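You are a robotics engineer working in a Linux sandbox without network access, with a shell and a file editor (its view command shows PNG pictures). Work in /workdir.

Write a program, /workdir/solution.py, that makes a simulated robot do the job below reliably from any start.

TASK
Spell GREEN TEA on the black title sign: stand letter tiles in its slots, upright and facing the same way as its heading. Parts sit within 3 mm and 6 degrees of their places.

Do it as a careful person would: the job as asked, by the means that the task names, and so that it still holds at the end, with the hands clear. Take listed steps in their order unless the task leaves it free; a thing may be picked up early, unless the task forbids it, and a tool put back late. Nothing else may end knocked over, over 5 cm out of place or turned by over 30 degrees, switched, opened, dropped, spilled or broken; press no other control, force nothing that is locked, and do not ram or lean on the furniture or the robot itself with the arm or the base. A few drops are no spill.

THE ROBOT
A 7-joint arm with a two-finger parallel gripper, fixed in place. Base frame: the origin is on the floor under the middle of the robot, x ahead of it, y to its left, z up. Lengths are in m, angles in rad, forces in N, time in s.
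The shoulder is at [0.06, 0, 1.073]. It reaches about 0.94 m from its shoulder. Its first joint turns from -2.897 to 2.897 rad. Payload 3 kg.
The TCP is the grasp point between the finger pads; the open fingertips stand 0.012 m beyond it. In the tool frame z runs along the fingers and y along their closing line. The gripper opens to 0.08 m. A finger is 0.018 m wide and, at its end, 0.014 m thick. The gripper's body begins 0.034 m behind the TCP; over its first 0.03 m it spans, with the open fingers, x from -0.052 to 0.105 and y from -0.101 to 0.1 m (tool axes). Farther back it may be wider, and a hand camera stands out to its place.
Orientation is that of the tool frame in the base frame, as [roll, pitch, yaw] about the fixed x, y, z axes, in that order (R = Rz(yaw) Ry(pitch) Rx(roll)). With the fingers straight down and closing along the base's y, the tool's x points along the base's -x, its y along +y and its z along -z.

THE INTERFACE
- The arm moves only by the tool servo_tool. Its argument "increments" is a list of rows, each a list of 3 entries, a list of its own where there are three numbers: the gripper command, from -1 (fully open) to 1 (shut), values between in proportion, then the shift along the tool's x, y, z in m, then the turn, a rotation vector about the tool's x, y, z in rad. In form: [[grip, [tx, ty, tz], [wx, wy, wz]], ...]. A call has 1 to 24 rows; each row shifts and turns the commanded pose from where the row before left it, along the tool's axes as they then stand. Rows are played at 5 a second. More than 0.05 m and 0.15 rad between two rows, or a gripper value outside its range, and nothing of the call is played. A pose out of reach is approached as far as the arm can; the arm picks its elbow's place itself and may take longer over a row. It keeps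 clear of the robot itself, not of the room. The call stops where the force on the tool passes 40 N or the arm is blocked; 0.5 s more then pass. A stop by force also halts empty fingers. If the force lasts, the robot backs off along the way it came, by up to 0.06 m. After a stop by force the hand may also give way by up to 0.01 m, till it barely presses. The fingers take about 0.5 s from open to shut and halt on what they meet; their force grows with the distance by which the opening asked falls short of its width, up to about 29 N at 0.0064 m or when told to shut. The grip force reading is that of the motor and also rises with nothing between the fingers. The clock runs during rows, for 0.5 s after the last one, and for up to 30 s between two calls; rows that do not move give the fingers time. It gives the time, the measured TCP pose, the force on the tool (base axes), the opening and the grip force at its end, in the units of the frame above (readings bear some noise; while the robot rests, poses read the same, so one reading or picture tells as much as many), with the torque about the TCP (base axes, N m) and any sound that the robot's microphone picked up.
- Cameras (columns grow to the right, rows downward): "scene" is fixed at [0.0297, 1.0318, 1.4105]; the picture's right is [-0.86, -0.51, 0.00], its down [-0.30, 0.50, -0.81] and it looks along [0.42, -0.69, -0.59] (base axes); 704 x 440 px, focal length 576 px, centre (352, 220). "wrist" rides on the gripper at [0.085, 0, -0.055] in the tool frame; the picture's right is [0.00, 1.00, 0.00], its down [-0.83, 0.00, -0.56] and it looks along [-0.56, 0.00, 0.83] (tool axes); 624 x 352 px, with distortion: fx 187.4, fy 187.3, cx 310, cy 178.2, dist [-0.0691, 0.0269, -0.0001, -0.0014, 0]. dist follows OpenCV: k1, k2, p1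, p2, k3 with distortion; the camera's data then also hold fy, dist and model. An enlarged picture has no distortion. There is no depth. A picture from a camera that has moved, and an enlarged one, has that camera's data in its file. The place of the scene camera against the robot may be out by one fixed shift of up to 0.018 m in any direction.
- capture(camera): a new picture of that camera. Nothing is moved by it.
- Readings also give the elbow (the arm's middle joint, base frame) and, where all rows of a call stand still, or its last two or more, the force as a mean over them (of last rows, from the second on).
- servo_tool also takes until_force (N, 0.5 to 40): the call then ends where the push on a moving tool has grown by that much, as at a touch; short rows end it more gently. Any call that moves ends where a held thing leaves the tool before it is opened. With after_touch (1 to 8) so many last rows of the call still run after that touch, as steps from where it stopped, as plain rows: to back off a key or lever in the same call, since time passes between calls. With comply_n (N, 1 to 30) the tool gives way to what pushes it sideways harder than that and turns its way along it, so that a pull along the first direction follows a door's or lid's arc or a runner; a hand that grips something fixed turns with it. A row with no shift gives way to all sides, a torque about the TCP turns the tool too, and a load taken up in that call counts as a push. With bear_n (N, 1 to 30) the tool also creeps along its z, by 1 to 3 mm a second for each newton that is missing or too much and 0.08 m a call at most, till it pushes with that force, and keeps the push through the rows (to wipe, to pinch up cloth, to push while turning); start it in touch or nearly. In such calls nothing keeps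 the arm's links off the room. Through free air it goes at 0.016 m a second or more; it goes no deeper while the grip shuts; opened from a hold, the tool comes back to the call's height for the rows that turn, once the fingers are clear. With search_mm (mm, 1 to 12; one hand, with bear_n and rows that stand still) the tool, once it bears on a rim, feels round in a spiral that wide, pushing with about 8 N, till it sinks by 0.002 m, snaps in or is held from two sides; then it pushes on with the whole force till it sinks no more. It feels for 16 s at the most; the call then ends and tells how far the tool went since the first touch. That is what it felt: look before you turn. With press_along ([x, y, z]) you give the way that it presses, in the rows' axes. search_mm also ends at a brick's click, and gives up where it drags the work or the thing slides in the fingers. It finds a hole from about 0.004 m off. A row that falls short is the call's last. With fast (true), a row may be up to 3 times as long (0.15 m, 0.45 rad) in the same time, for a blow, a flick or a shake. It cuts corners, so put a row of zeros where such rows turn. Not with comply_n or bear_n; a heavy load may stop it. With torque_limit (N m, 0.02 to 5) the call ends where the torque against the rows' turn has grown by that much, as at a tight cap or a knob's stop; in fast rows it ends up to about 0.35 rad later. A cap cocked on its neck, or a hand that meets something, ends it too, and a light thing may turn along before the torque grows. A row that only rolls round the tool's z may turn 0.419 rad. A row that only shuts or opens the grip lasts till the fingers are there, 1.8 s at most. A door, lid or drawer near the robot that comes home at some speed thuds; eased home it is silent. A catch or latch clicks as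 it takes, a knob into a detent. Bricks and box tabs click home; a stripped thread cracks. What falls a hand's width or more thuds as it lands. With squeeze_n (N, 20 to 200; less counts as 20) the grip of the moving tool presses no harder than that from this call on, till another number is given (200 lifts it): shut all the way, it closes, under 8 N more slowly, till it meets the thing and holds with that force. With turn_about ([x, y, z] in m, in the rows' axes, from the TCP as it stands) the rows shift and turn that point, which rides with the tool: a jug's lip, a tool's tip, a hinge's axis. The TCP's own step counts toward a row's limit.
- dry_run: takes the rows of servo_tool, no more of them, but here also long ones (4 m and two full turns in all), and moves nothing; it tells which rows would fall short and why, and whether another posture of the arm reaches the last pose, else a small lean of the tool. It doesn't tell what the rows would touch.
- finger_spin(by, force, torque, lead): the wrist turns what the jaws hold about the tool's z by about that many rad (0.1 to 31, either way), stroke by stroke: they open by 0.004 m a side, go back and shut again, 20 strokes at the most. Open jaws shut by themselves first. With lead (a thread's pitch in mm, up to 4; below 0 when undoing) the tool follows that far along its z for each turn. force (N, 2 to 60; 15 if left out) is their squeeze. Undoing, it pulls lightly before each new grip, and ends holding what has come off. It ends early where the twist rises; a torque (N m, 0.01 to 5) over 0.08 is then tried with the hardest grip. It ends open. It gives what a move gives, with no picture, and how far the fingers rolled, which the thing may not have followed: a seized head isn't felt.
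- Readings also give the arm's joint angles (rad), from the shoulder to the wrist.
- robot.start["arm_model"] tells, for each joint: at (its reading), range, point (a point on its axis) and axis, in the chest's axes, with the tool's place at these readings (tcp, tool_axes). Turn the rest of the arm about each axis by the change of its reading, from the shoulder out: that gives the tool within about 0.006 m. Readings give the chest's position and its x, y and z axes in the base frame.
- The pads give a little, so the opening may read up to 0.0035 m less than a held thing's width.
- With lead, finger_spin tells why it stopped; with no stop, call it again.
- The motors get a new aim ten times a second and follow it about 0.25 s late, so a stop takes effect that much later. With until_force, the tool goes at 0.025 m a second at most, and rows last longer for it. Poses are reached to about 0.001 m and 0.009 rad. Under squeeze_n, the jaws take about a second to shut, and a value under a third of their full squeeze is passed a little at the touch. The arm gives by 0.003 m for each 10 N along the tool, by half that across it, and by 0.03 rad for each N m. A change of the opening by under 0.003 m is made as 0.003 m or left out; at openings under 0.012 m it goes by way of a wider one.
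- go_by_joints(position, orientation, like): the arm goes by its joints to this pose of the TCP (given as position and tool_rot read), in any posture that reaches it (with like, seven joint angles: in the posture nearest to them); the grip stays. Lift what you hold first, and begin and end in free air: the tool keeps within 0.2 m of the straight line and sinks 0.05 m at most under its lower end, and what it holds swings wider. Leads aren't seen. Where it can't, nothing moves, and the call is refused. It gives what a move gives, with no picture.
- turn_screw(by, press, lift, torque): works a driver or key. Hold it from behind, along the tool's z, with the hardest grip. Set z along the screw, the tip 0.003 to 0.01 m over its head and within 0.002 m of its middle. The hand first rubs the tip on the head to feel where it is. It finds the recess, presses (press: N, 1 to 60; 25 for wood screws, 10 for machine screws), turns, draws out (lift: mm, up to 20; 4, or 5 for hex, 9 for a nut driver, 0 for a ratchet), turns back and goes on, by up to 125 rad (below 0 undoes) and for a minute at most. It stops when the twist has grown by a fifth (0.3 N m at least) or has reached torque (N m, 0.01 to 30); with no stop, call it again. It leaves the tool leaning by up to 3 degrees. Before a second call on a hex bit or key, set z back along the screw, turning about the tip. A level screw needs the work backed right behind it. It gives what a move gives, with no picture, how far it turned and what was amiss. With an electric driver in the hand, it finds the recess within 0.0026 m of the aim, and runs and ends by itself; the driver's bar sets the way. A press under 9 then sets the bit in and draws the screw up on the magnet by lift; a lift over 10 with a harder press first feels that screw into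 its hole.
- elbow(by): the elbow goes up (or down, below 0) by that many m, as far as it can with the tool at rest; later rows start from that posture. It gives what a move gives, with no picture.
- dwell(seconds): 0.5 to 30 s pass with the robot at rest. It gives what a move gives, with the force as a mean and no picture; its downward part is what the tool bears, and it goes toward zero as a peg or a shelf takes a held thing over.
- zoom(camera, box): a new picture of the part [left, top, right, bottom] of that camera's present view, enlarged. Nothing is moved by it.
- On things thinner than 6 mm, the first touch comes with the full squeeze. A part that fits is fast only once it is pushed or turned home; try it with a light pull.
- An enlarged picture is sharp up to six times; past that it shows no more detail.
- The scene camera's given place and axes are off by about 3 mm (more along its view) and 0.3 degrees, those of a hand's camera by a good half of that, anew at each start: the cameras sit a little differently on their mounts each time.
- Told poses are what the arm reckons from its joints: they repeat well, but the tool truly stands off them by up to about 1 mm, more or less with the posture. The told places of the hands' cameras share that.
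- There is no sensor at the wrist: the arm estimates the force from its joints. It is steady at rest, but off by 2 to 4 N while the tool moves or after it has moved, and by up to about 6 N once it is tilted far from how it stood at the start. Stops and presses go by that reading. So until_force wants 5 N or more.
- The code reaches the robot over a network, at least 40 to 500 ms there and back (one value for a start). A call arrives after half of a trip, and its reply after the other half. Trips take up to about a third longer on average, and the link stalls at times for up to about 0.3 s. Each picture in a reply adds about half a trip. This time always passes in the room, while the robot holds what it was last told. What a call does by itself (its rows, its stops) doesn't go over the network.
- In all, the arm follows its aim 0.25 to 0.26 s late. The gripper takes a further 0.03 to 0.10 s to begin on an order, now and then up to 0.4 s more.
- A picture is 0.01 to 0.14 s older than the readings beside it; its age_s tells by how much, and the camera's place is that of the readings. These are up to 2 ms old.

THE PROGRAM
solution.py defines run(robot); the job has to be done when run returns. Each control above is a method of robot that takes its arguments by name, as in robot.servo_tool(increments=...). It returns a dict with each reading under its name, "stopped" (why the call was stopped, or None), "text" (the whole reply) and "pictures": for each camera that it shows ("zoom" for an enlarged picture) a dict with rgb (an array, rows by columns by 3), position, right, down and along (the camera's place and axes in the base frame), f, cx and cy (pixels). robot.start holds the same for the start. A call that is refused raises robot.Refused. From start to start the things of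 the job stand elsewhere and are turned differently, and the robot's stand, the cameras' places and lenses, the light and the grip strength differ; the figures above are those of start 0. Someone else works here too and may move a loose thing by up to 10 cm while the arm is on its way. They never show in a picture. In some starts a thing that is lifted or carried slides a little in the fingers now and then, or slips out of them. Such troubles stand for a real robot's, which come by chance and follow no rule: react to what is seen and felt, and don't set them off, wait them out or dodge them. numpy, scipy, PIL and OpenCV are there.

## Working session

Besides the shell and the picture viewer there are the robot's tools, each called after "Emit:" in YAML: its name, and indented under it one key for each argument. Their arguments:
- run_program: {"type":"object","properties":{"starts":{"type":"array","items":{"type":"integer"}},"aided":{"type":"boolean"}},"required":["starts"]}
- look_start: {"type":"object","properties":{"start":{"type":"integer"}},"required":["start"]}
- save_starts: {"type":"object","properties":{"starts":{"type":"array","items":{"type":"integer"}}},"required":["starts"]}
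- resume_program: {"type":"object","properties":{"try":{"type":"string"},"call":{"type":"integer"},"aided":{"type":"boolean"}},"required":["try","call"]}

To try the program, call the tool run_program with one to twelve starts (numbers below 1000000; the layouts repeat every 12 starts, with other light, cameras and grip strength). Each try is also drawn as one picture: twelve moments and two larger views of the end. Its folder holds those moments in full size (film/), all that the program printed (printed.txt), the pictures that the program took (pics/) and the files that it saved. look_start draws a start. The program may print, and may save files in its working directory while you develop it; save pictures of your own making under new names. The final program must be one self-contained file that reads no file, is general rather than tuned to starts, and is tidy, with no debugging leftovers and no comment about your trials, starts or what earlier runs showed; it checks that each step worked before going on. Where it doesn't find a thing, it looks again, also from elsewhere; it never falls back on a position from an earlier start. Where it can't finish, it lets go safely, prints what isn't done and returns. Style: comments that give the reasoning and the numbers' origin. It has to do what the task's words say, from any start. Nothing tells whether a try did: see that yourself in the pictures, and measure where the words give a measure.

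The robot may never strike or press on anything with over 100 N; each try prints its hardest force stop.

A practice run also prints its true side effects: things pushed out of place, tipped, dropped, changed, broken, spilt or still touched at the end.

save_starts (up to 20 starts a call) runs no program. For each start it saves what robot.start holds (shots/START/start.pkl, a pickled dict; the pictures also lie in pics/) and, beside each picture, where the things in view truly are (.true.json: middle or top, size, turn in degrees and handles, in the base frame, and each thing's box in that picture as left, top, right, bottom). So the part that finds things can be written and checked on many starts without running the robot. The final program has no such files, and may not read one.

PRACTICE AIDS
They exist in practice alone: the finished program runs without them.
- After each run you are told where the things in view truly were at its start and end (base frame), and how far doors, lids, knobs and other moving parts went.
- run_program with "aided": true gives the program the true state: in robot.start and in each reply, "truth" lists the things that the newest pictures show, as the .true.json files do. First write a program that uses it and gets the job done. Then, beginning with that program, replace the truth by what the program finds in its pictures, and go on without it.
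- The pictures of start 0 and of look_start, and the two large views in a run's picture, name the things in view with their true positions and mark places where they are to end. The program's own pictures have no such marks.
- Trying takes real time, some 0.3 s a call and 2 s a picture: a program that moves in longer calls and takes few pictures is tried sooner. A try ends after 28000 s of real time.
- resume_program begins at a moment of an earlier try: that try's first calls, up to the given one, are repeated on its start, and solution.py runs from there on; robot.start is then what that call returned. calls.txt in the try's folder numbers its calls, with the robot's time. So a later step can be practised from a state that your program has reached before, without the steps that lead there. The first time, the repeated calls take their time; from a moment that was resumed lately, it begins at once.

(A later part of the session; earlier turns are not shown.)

View /workdir/dev/m.png

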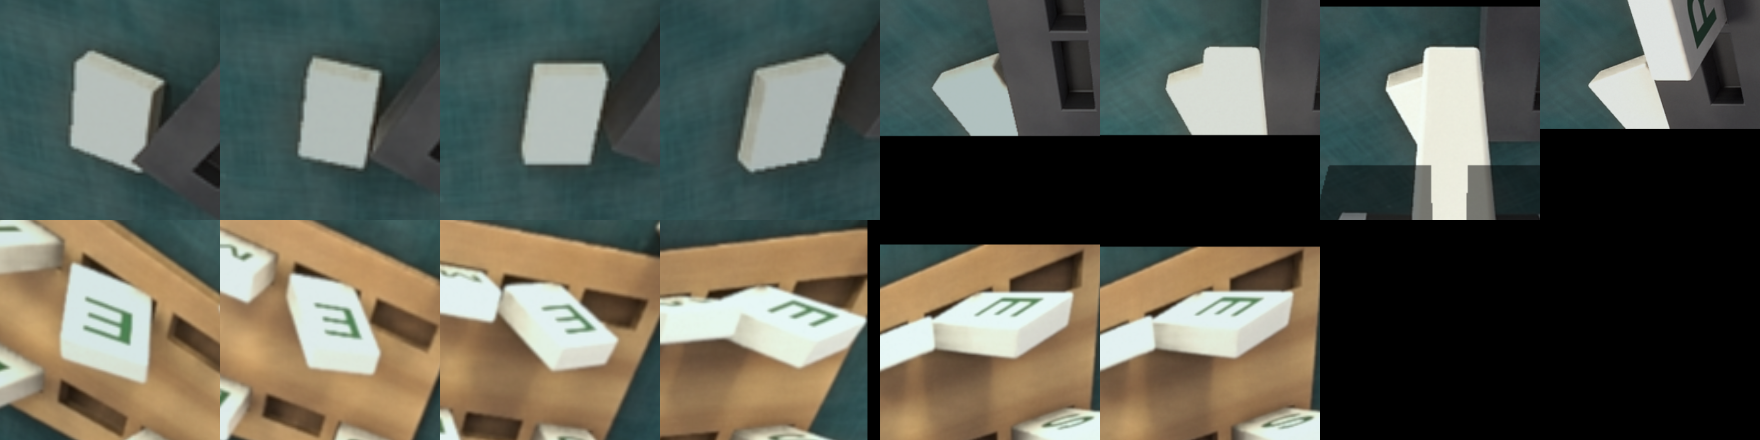

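```bash
cd /workdir && cat build.sh && wc -l src/*.py && cat src/1_geometry.py src/2_vision.py
```

```text
#!/bin/sh
cd /workdir
if [ "$1" = final ]; then cat src/[1-9]_*.py > solution.py; else cat src/[1-9]_*.py dev/tail.py > solution.py; fi
python -c "import ast;ast.parse(open('solution.py').read())" && wc -l solution.py
  192 src/1_geometry.py
  383 src/2_vision.py
  201 src/3_arm.py
  288 src/4_scene.py
  414 src/5_job.py
 1478 total
"""Spell GREEN TEA with letter tiles in the slots of the title sign.

The wrist camera surveys the counter and finds the sign and the tiles by fitting
boxes to their outlines. Each tile is read, taken by its faces and measured in
the hand. Its slot is measured with the same camera from the same side, so the
error of the camera's mount drops out, as it must with 0.5 mm of play a side.
For slots beyond the arm's reach the sign is slid nearer, and back afterwards.

Lengths are in m, angles in rad, forces in N. Frames are 4 x 4 matrices. A tile
and the sign have x to the reader's right, y away from the reader and z up.
"""
import collections
import itertools
import string

import cv2
import numpy as np
from scipy import ndimage
from scipy.spatial.transform import Rotation

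WORD = "GREENTEA"

# Measured sizes of the things.
COUNTER_Z = 0.800
TILE_HALF = np.array([0.018, 0.007, 0.029])
TILE_ROUNDING = 0.0015
RACK_FLOOR, RACK_TOP = 0.007, 0.016                # above the counter
SIGN_HALF = np.array([0.195, 0.031, 0.018])
SLOT_HALF = np.array([0.0185, 0.00755])
SLOT_DEPTH = 0.014
# Five slots and three, 42 mm apart and 20 mm more between the words. Seen from
# the heading the five are on the left, so this pattern also tells the front.
SLOT_X = np.array([-0.157, -0.115, -0.073, -0.031, 0.011, 0.073, 0.115, 0.157])

UP = np.array([0.0, 0.0, 1.0])
SIGNS = np.array(list(itertools.product((-1, 1), repeat=3)))


# ---------------------------------------------------------------- geometry

def frame(position=(0, 0, 0), axes=np.eye(3)):
    result = np.eye(4)
    result[:3, :3], result[:3, 3] = axes, position
    return result


def shift(x=0.0, y=0.0, z=0.0):
    return frame((x, y, z))


def turn(x=0.0, y=0.0, z=0.0):
    return frame(axes=Rotation.from_rotvec((x, y, z)).as_matrix())


def inverse(f):
    return frame(-f[:3, :3].T @ f[:3, 3], f[:3, :3].T)


def apply(f, points):
    return np.asarray(points) @ f[:3, :3].T + f[:3, 3]


def rotation_vector(f):
    return Rotation.from_matrix(f[:3, :3]).as_rotvec()


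def yaw_of(f):
    return np.arctan2(f[1, 0], f[0, 0])


def standing(x, y, z, yaw):
    return shift(x, y, z) @ turn(z=yaw)


def apart(a, b):
    """Distance and angle between two frames."""
    return np.linalg.norm(a[:3, 3] - b[:3, 3]), np.linalg.norm(rotation_vector(inverse(a) @ b))


def unit(v):
    return v / np.maximum(np.linalg.norm(v, axis=-1, keepdims=True), 1e-12)


def lattice(*ranges):
    """All points of a grid; each range is (first, last, count)."""
    axes = np.meshgrid(*[np.linspace(*r) for r in ranges], indexing="ij")
    return np.stack(axes, -1).reshape(-1, len(ranges))


class Box:
    """A cuboid with rounded edges, hidden below the height of its seat's rim."""

    def __init__(self, pose, half, rounding=0.0, rim=-np.inf):
        self.pose, self.half, self.rounding, self.rim = pose, half, rounding, rim

    @property
    def centre(self):
        return self.pose[:3, 3]

    def corners(self, margin=0.0):
        points = apply(self.pose, SIGNS * (self.half + margin))
        points[:, 2] = np.maximum(points[:, 2], self.rim)
        return points

    def edge_points(self):
        """Points along all twelve edges, 5 mm apart at most."""
        ranges = [[(-h, h, int(h / 0.0025) + 2 if k == long else 2) for k, h in enumerate(self.half)]
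                  for long in range(3)]
        return apply(self.pose, np.vstack([lattice(*r) for r in ranges]))

    def distance(self, points):
        """Distance of the points from the box, below zero inside it."""
        beyond = np.abs(apply(inverse(self.pose), points)) - self.half
        return np.linalg.norm(np.maximum(beyond, 0), axis=-1) + np.minimum(beyond.max(-1), 0)

    def hides(self, points, eye, margin=0.001):
        """Which of the points have the box between them and the eye."""
        back = inverse(self.pose)
        start = apply(back, eye)
        ray = apply(back, points) - start
        ray = np.where(np.abs(ray) < 1e-9, 1e-9, ray)
        a, b = (-self.half - margin - start) / ray, (self.half + margin - start) / ray
        enter, leave = np.minimum(a, b).max(-1), np.maximum(a, b).min(-1)
        return (enter < leave) & (enter < 1) & (leave > 0)

    def outline(self, eye, spacing):
        """Points of the silhouette seen from the eye, with outward and lengthwise directions."""
        inner, axes = self.half - self.rounding, self.pose[:3, :3]
        parts = []
        for k, si, sj in itertools.product(range(3), (-1, 1), (-1, 1)):
            first, second = si * axes[:, (k + 1) % 3], sj * axes[:, (k + 2) % 3]
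            middle = self.centre + first * inner[(k + 1) % 3] + second * inner[(k + 2) % 3]
            if (first @ (eye - middle) > 0) != (second @ (eye - middle) > 0):
                parts.append(edge_marks(middle, axes[:, k], inner[k], first + second, eye, spacing))
        points, outward, along = (np.concatenate(p) for p in zip(*parts))
        points = points + self.rounding * outward
        shown = points[:, 2] > self.rim + 0.002
        return points[shown], outward[shown], along[shown]


def edge_marks(middle, along, half_length, side, eye, spacing):
    """Points on an edge, clear of its ends, with the direction across it as the eye sees it."""
    reach = half_length - 0.001
    points = middle + np.linspace(-reach, reach, int(2 * reach / spacing) + 2)[:, None] * along
    across = unit(np.cross(along, eye - middle))
    across = across if across @ side > 0 else -across
    return points, np.tile(across, (len(points), 1)), np.tile(along, (len(points), 1))


class Tile(Box):
    def __init__(self, pose, rim=COUNTER_Z):
        super().__init__(pose, TILE_HALF, TILE_ROUNDING, rim)
        self.letter = None      # once it is read, the letter is on the -y face, top towards +z
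        self.match = 0.0        # how well the letter matched its pattern
        self.looks = 0          # how often it was the object of a close look
        self.drawn = False      # whether its rack has been drawn nearer

    @property
    def upright(self):
        return self.pose[2, 2] > np.cos(0.15)

    @property
    def racked(self):
        return self.rim == COUNTER_Z + RACK_TOP

    def succeed(self, old):
        """Takes over what was known of this tile. A box looks the same after a half turn about any axis."""
        turns = [np.eye(4)] + [turn(*np.pi * axis) for axis in np.eye(3)]
        self.pose = min((self.pose @ t for t in turns), key=lambda pose: apart(pose, old.pose)[1])
        self.letter, self.match, self.looks, self.drawn = old.letter, old.match, old.looks, old.drawn


class Sign(Box):
    def __init__(self, pose):
        super().__init__(pose, SIGN_HALF)

    @property
    def top(self):
        return self.centre[2] + SIGN_HALF[2]

    def seat(self, slot):
        """The frame of a tile that stands on the floor of this slot."""
        return self.pose @ shift(SLOT_X[slot], 0, SIGN_HALF[2] - SLOT_DEPTH + TILE_HALF[2])

    def slot_rims(self, slots, eye, spacing):
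        """Points on the slots' rims, with the direction into the slot and along the rim."""
        axes, parts = self.pose[:3, :3], []
        for slot, k, side in itertools.product(slots, (0, 1), (-1, 1)):
            middle = apply(self.pose, (SLOT_X[slot], 0, SIGN_HALF[2])) + side * SLOT_HALF[k] * axes[:, k]
            parts.append(edge_marks(middle, axes[:, 1 - k], SLOT_HALF[1 - k] - 0.001,
                                    -side * axes[:, k], eye, spacing))
        return tuple(np.concatenate(p) for p in zip(*parts))


# ---------------------------------------------------------------- pictures

# The counter's teal relative to its green channel. Scaling every picture to it
# removes exposure and colour cast; the sign is then neutral at about 0.85.
COUNTER_COLOUR = np.array([0.63, 1.0, 1.02], np.float32)
# On that scale the weakest channel is over 2.3 on a tile's top, which nothing else reaches, and over 1.0
# on a face in the shade. Wood can be as bright as such a face, but its green is under 0.8 of its red.
BRIGHT, PALE = 2.0, 1.0


def paleness(rgb):
    """The weakest channel, dimmed where the colour is that of wood."""
    r, g, b = cv2.split(cv2.GaussianBlur(rgb, (0, 0), 0.8))
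    return rgb.min(2) * np.clip(np.minimum(g / r - 0.74, b / r - 0.58) / 0.13, 0.4, 1)


def camera_frame(data):
    axes = np.column_stack([data["right"], data["down"], data["along"]])
    return frame(data["position"], Rotation.from_matrix(axes).as_matrix())


class Picture:
    """A picture without distortion, with its camera and its pixel classes."""

    def __init__(self, data):
        camera = camera_frame(data)
        self.camera, self.eye, self.f = camera, camera[:3, 3], data["f"]
        # The given centre counts from the picture's corner, arrays from the first pixel's middle.
        lens = np.array([[self.f, 0, data["cx"] - 0.5], [0, self.f, data["cy"] - 0.5], [0, 0, 1]])
        self.matrix = lens @ inverse(camera)[:3]
        rgb = data["rgb"].astype(np.float32) + 2
        r, g, b = cv2.split(cv2.GaussianBlur(rgb, (0, 0), 1.2))
        self.counter = (r < 0.79 * g) & (b > 0.85 * g) & (b < 1.22 * g) & (g > 25) & (g < 190)
        if self.counter.mean() > 0.03:
            rgb *= COUNTER_COLOUR / np.median(rgb[self.counter], axis=0)
        else:
            rgb /= 90   # the counter's usual green level
        self.rgb, pale = rgb, paleness(rgb)
        self.whiteness = np.log(pale + 0.3)
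        self.log_brightness = np.log(rgb.mean(2))
        self.redness = np.log(rgb[..., 0] / rgb[..., 1])
        r, g, b = cv2.split(cv2.GaussianBlur(rgb, (0, 0), 0.8))
        pale = cv2.GaussianBlur(pale, (0, 0), 0.8)
        self.grey = (np.abs(np.log(r / b)) < 0.17) & (pale < 1.45)
        self.bright, white = pale > BRIGHT, (pale > PALE) & ~self.counter
        ink = (g > 1.2 * r) & (g > 1.15 * b)
        self.tile = ndimage.binary_fill_holes(white | ink & ndimage.binary_dilation(white, iterations=3))
        self.open = np.ones(white.shape, bool)     # False where the hand is in the way

    def project(self, points):
        p = np.asarray(points) @ self.matrix[:, :3].T + self.matrix[:, 3]
        return p[..., :2] / np.maximum(p[..., 2:], 1e-3)

    def pixel_size(self, point):
        return (point - self.eye) @ self.camera[:3, 2] / self.f

    def sample(self, image, points):
        """The image's values where the points lie, zero outside it."""
        uv = self.project(points)
        return ndimage.map_coordinates(image, [uv[..., 1], uv[..., 0]], np.float32, order=1)

    def shows(self, points):
        return self.sample(self.open, points) > 0.99

    def silhouette(self, points):
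        mask = np.zeros(self.open.shape, np.uint8)
        if ((points - self.eye) @ self.camera[:3, 2]).min() > 0.005:
            hull = cv2.convexHull(np.round(16 * self.project(points)).astype(np.int32))
            cv2.fillConvexPoly(mask, hull, 1, shift=4)
        return mask > 0

    def plan(self, image, grid, z):
        """The image laid onto the grid at height z."""
        cells = np.array([[grid.step, 0, grid.low[0]], [0, grid.step, grid.low[1]], [0, 0, z], [0, 0, 1]])
        warp = self.matrix @ cells
        laid = cv2.warpPerspective(image.astype(np.float32), warp, grid.shape[::-1],
                                   flags=cv2.INTER_LINEAR | cv2.WARP_INVERSE_MAP)
        rows, columns = np.ogrid[:grid.shape[0], :grid.shape[1]]
        return laid * (warp[2, 0] * columns + warp[2, 1] * rows + warp[2, 2] > 0)


class Grid:
    """Square cells over the counter; arrays on it are indexed [y, x]."""

    def __init__(self, low, high, step):
        self.low, self.step = np.asarray(low, float), step
        self.shape = tuple(int(n) + 1 for n in (np.asarray(high) - self.low)[::-1] / step)

    def points(self):
        rows, columns = np.indices(self.shape)
        return self.low + self.step * np.stack([columns, rows], -1)

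    def lookup(self, values, points):
        cells = np.round((np.asarray(points)[..., :2] - self.low) / self.step).astype(int)
        return values[np.clip(cells[..., 1], 0, self.shape[0] - 1),
                      np.clip(cells[..., 0], 0, self.shape[1] - 1)]


def agreement(pictures, kind, grid, heights):
    """For each cell, the share of the sight lines through these heights that end on that kind of pixel."""
    hits, sights = np.zeros(grid.shape, np.float32), np.zeros(grid.shape, np.float32)
    for picture, z in itertools.product(pictures, heights):
        hits += picture.plan(getattr(picture, kind) & picture.open, grid, z)
        sights += picture.plan(picture.open, grid, z)
    return hits / np.maximum(sights, len(heights))


def rectangles(share, grid, half, ring, yaw_step, least):
    """Rectangles that are full inside and empty in a ring around, best first, as (x, y, yaw)."""
    n = int(np.hypot(*(half[:2] + ring)) / grid.step) + 1
    y, x = np.mgrid[-n:n + 1, -n:n + 1] * grid.step
    best, best_yaw = np.zeros(grid.shape, np.float32), np.zeros(grid.shape)
    for yaw in np.arange(0, np.pi, yaw_step):
        beyond = np.maximum(np.abs(x * np.cos(yaw) + y * np.sin(yaw)) - half[0],
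                            np.abs(y * np.cos(yaw) - x * np.sin(yaw)) - half[1])
        inside, around = beyond < -grid.step / 2, (beyond > grid.step / 2) & (beyond < ring)
        score = cv2.filter2D(share, -1, (inside / inside.sum() - 0.7 * around / around.sum()).astype(np.float32))
        best_yaw[score > best] = yaw
        best = np.maximum(best, score)
    peaks = (best > least) & (best == ndimage.maximum_filter(best, int(2 * half[1] / grid.step) + 1))
    order = np.argsort(-best[peaks])
    return np.column_stack([grid.points()[peaks], best_yaw[peaks]])[order]


# ---------------------------------------------------------------- fitting outlines

def find_steps(picture, image, marks, search, least):
    """How far outward of each mark the image falls most steeply; NaN where it falls by under least."""
    points, outward, along = marks
    pixel = picture.pixel_size(points)[:, None]
    count = int(max(2 * search / np.median(pixel), 4)) + 4
    offsets = 0.5 * pixel * np.arange(-count, count + 1)
    lines = points[:, None] + offsets[..., None] * outward[:, None]
    profile = np.mean([picture.sample(image, lines + (k * pixel * along)[:, None]) for k in (-1.5, 0, 1.5)], 0)
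    fall = -ndimage.gaussian_filter1d(profile, 1.6, axis=1, order=1)
    index = fall[:, 3:-3].argmax(1) + 3
    rows = np.arange(len(points))
    before, peak, after = (fall[rows, index + k] for k in (-1, 0, 1))
    # A blurred step is spread over some seven of these half-pixel samples.
    found = (7 * peak > least) & (peak >= before) & (peak >= after)
    found &= picture.shows(lines[:, 0]) & picture.shows(lines[:, -1])
    fraction = 0.5 * (after - before) / np.maximum(2 * peak - before - after, 1e-9)
    return np.where(found, offsets[rows, index] + 0.5 * pixel[:, 0] * fraction, np.nan)


def fit(box, pictures, edges, spread, searches, slack=0.0):
    """Moves the box till its edges lie on the pictures' edges; gives the share of marks that do.

    edges(picture) gives (image, marks, least step, weight) for the box as it stands.
    spread is how far it may plausibly shift and turn along its own axes, and slack
    how far the pictures may disagree. A seventh unknown, the swell in pixels, takes
    up that bright things look a little wider than they are.
    """
    start, swell, share = box.pose, 0.0, 0.0
    stiffness = 1 / np.append(spread, 0.7) ** 2
    for search in searches:
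        rows, misses, pixels, weights = [], [], [], []
        for picture in pictures:
            for image, marks, least, weight in edges(picture):
                marks = [m[picture.shows(marks[0])] for m in marks]
                if len(marks[0]):
                    pixel = picture.pixel_size(marks[0])
                    point, outward = apply(inverse(box.pose), marks[0]), marks[1] @ box.pose[:3, :3]
                    rows.append(np.column_stack([outward, np.cross(point, outward), pixel]))
                    misses.append(find_steps(picture, image, marks, search, least) - swell * pixel)
                    pixels.append(pixel)
                    weights.append(np.full(len(pixel), weight))
        if not rows:
            return 0.0
        rows, misses, pixels, weights = map(np.concatenate, (rows, misses, pixels, weights))
        found = np.isfinite(misses)
        if found.sum() < 12:
            return 0.0
        rows, misses, noise, weights = rows[found], misses[found], pixels[found] + slack, weights[found]
        drift = inverse(start) @ box.pose
        so_far = np.concatenate([drift[:3, 3], rotation_vector(drift), [swell]])
        step = np.zeros(7)
        for width in (0.5 * search, 0.25 * search, 0.1 * search, 0.0):
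            w = weights / (noise ** 2 * (1 + ((misses - rows @ step) / (width + 0.7 * noise)) ** 2) ** 2)
            step = np.linalg.solve((rows.T * w) @ rows + np.diag(stiffness),
                                   (rows.T * w) @ misses - stiffness * so_far)
        box.pose = box.pose @ shift(*step[:3]) @ turn(*step[3:6])
        swell += step[6]
        share = (np.abs(misses - rows @ step) < 1.2 * noise + 0.0002).sum() / len(found)
    return share


def unhidden(marks, eye, boxes, margin=0.001):
    keep = np.ones(len(marks[0]), bool)
    for box in boxes:
        keep &= ~box.hides(marks[0], eye, margin)
    return [m[keep] for m in marks]


def fit_tile(tile, pictures, others, spread, searches, slack=0.0):
    def edges(picture):
        marks = tile.outline(picture.eye, max(0.0015, 3 * picture.pixel_size(tile.centre)))
        marks = unhidden(marks, picture.eye, others)
        # White on white gives no edge, so marks with another tile behind them are left out too.
        keep = np.ones(len(marks[0]), bool)
        for other in others:
            if isinstance(other, Tile):
                keep &= ~other.hides(2 * marks[0] - picture.eye, picture.eye)
        return [(picture.whiteness, [m[keep] for m in marks], 0.2, 1.0)]
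    return fit(tile, pictures, edges, spread, searches, slack)


def fit_sign(sign, pictures, empty, others, spread, searches, slack=0.0):
    """The outline, grey against teal, finds the sign; the sharper rims of its empty slots settle it."""
    def edges(picture):
        spacing = max(0.002, 3 * picture.pixel_size(sign.centre))
        outline = unhidden(sign.outline(picture.eye, 2 * spacing), picture.eye, others, 0.002)
        result = [(picture.redness, outline, 0.15, 0.3)]
        if len(empty):
            rims = unhidden(sign.slot_rims(empty, picture.eye, spacing), picture.eye, others, 0.002)
            result.append((picture.log_brightness, rims, 0.12, 1.0))
        return result
    return fit(sign, pictures, edges, spread, searches, slack)


def whiteness_of(tile, pictures, others=()):
    """The share of the tile's body that shows white, in the median picture; None if it is out of view."""
    points = apply(tile.pose, lattice((-0.7, 0.7, 4), (-0.4, 0.4, 2), (-0.8, 0.8, 6)) * TILE_HALF)
    points = points[points[:, 2] > tile.rim + 0.003]
    shares = []
    for picture in pictures:
        seen = unhidden([points[picture.shows(points)]], picture.eye, others, 0.0)[0]
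        if len(seen) > len(points) / 3:
            shares.append(picture.sample(picture.tile, seen).mean())
    return np.median(shares) if shares else None


# ---------------------------------------------------------------- finding the sign and the tiles

# Pictures from different sides disagree by this much through the camera mount's error.
MOUNT_SLACK = 0.0007
LEVEL = 0.002       # how far a thing that stands on the counter may seem to tilt


def slot_contrast(sign, pictures, x):
    """How unlike the sign's plain top the middle line looks at x, in the picture where it does least."""
    middle = apply(sign.pose, lattice((x - 0.006, x + 0.006, 5), (-0.004, 0.004, 3), (0.018, 0.018, 1)))
    beside = apply(sign.pose, lattice((-0.15, 0.15, 15), (-0.022, 0.022, 2), (0.018, 0.018, 1)))
    contrasts = []
    for picture in pictures:
        if picture.shows(middle).all() and picture.shows(beside).sum() > 8:
            plain = np.median(picture.sample(picture.log_brightness, beside[picture.shows(beside)]))
            contrasts.append(np.abs(picture.sample(picture.log_brightness, middle) - plain).mean())
    return min(contrasts, default=np.nan)


def find_sign(pictures, low, high, empty, before=None):
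    """The sign, or None. One that was seen before keeps its front: it was only moved a little."""
    grid = Grid(low, high, 0.004)
    share = agreement(pictures, "grey", grid, [COUNTER_Z + 2 * SIGN_HALF[2]])
    spread = [0.02, 0.02, 0.003, LEVEL, LEVEL, 0.1]
    for x, y, yaw in rectangles(share, grid, SIGN_HALF, 0.025, np.radians(3), 0.25)[:4]:
        sign = Sign(standing(x, y, COUNTER_Z + SIGN_HALF[2], yaw))
        if fit_sign(sign, pictures, [], [], spread, (0.015, 0.008, 0.004), MOUNT_SLACK) < 0.35:
            continue
        if before is None:
            # The space between the words lies at x = 0.04; at x = -0.04 there is a slot.
            evidence = slot_contrast(sign, pictures, -0.04) - slot_contrast(sign, pictures, 0.04)
        else:
            evidence = sign.pose[:3, 0] @ before.pose[:3, 0]
        if abs(evidence) > 0.12:
            sign.pose = sign.pose @ turn(z=0.0 if evidence > 0 else np.pi)
            fit_sign(sign, pictures, empty, [], spread, (0.003, 0.002), MOUNT_SLACK)
            return sign
    return None


def stands_on_counter(tile, pictures):
    """Whether the counter shows right before a face of the tile; a rack reaches out 0.02 m there."""
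    for picture, side in itertools.product(pictures, (-1, 1)):
        before = apply(tile.pose, lattice((-0.012, 0.012, 5), (0.012 * side, 0.012 * side, 1), (0, 0, 1)))
        before[:, 2] = COUNTER_Z
        if picture.sample(picture.counter & picture.open, before).mean() > 0.75:
            return True
    return False


def find_standing_tiles(pictures, low, high, known, neighbours=()):
    """Tiles that stand on the counter or in a rack, other than the known boxes.

    Every sight line through a standing tile ends on a pale pixel, and through its top on a bright one.
    Cells for which that holds in all pictures make up its footprint.
    """
    grid, guesses = Grid(low, high, 0.002), []
    for z in COUNTER_Z + TILE_HALF[2] + np.array([0.0, RACK_FLOOR]):
        share = (agreement(pictures, "bright", grid, [z + TILE_HALF[2] - 0.001])
                 * agreement(pictures, "tile", grid, [z - 0.008, z + 0.008])) ** 2
        guesses += [Tile(standing(x, y, z, yaw), COUNTER_Z + RACK_TOP)
                    for x, y, yaw in rectangles(share, grid, TILE_HALF, 0.008, np.radians(7.5), 0.3)[:30]]
    tiles = []
    for tile in confirm(guesses, pictures, known, neighbours, [0.005, 0.005, 0.004, LEVEL, LEVEL, 0.15]):
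        # The camera's mount makes heights read wrong by up to 3 mm.
        foot = tile.centre[2] - TILE_HALF[2] - COUNTER_Z
        if foot < 0.0025 or stands_on_counter(tile, pictures):
            tile.rim = COUNTER_Z
        if -0.005 < foot < RACK_FLOOR + 0.005:
            tiles.append(tile)
    return tiles


def confirm(guesses, pictures, known, neighbours, spread):
    """Fits the guessed tiles and keeps those that match the pictures and are not inside a better one."""
    scores = []
    for tile in guesses:
        others = known + [t for t in [*guesses, *neighbours] if 0.025 < np.linalg.norm(t.centre - tile.centre) < 0.15]
        share = fit_tile(tile, pictures, others, spread, (0.005, 0.003, 0.002), MOUNT_SLACK)
        scores.append(share * (whiteness_of(tile, pictures, known) or 0.0) ** 2)
    tiles = []
    for k in np.argsort(scores)[::-1]:
        core = apply(guesses[k].pose, lattice((-0.7, 0.7, 3), (0, 0, 1), (-0.8, 0.8, 3)) * TILE_HALF)
        if scores[k] > 0.45 and all(box.distance(core).min() > 0 for box in known + tiles):
            tiles.append(guesses[k])
    return tiles


# ---------------------------------------------------------------- reading letters

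# The face without its rounded border, as a reader sees it, in cells of 0.5 mm.
FACE = lattice((0.026, -0.026, 105), (-0.0155, 0.0155, 63)).reshape(105, 63, 2)


def pattern_of(ink):
    """The ink stretched to fill a square, so that the letter's size and place do not count."""
    rows, columns = np.nonzero(ink > 0.5)
    cut = ink[rows.min():rows.max() + 1, columns.min():columns.max() + 1].astype(np.float32)
    square = cv2.GaussianBlur(cv2.resize(cut, (24, 24), interpolation=cv2.INTER_AREA), (0, 0), 1.0)
    return unit((square - square.mean()).ravel())


# OpenCV's stroke font, drawn this bold, correlates with the tiles' letters by about 0.9.
PATTERNS = {letter: pattern_of(cv2.putText(np.zeros((170, 170), np.uint8), letter, (30, 130),
                                           cv2.FONT_HERSHEY_SIMPLEX, 4, 1, 15))
            for letter in string.ascii_uppercase}


def ink_on(tile, side, picture, others):
    """How much of the light each cell of a face takes away; None if the face is not in plain view."""
    points = apply(tile.pose, np.dstack([-side * FACE[..., 1], np.full(FACE.shape[:2], side * TILE_HALF[1]),
                                         FACE[..., 0]]))
    if side * tile.pose[:3, 1] @ unit(picture.eye - tile.centre) < 0.25:
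        return None
    seen = picture.shows(points) & (points[..., 2] > tile.rim + 0.002)
    for box in others:
        seen &= ~box.hides(points, picture.eye)
    if seen[:76].mean() < 0.85 and seen[-76:].mean() < 0.85 or seen[30:-30].mean() < 0.85:
        return None
    red = np.where(seen, picture.sample(picture.rgb[..., 0], points), 0)
    # Closing wipes out the strokes, 5 mm wide, and leaves the bare face with its shading.
    return seen * (1 - red / np.maximum(ndimage.grey_closing(red, (21, 21)), 1e-3))


def read(tile, pictures, others):
    """Notes on the tile what its faces show, and turns its frame so that the letter reads upright."""
    best = (0.0, None, None)
    for picture, side in itertools.product(pictures, (-1, 1)):
        ink = ink_on(tile, side, picture, others)
        if ink is None:
            continue
        strength = np.percentile(ink, 96)
        if strength < 0.15:     # strokes take away 0.3 even in a blurred picture
            if side < 0:
                tile.letter, tile.match = None, 0.0
            continue
        ink = np.minimum(ink / strength, 1)
        parts = ndimage.label(ink > 0.5)[0]
        strokes = parts == np.bincount(parts[parts > 0]).argmax()
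        ink *= ndimage.binary_dilation(strokes, iterations=3)
        rows = np.nonzero(strokes)[0]
        # The letters sit 6 mm above the middle, which tells which end is up.
        inverted = rows.min() + rows.max() > len(ink)
        pattern = pattern_of(ink[::-1, ::-1] if inverted else ink)
        letter = max(PATTERNS, key=lambda name: PATTERNS[name] @ pattern)
        if np.ptp(rows) > 30 and PATTERNS[letter] @ pattern > best[0]:
            best = (PATTERNS[letter] @ pattern, letter, turn(z=np.pi * (side > 0)) @ turn(y=np.pi * inverted))
    if best[0] > 0.72:
        tile.match, tile.letter, tile.pose = best[0], best[1], tile.pose @ best[2]
```

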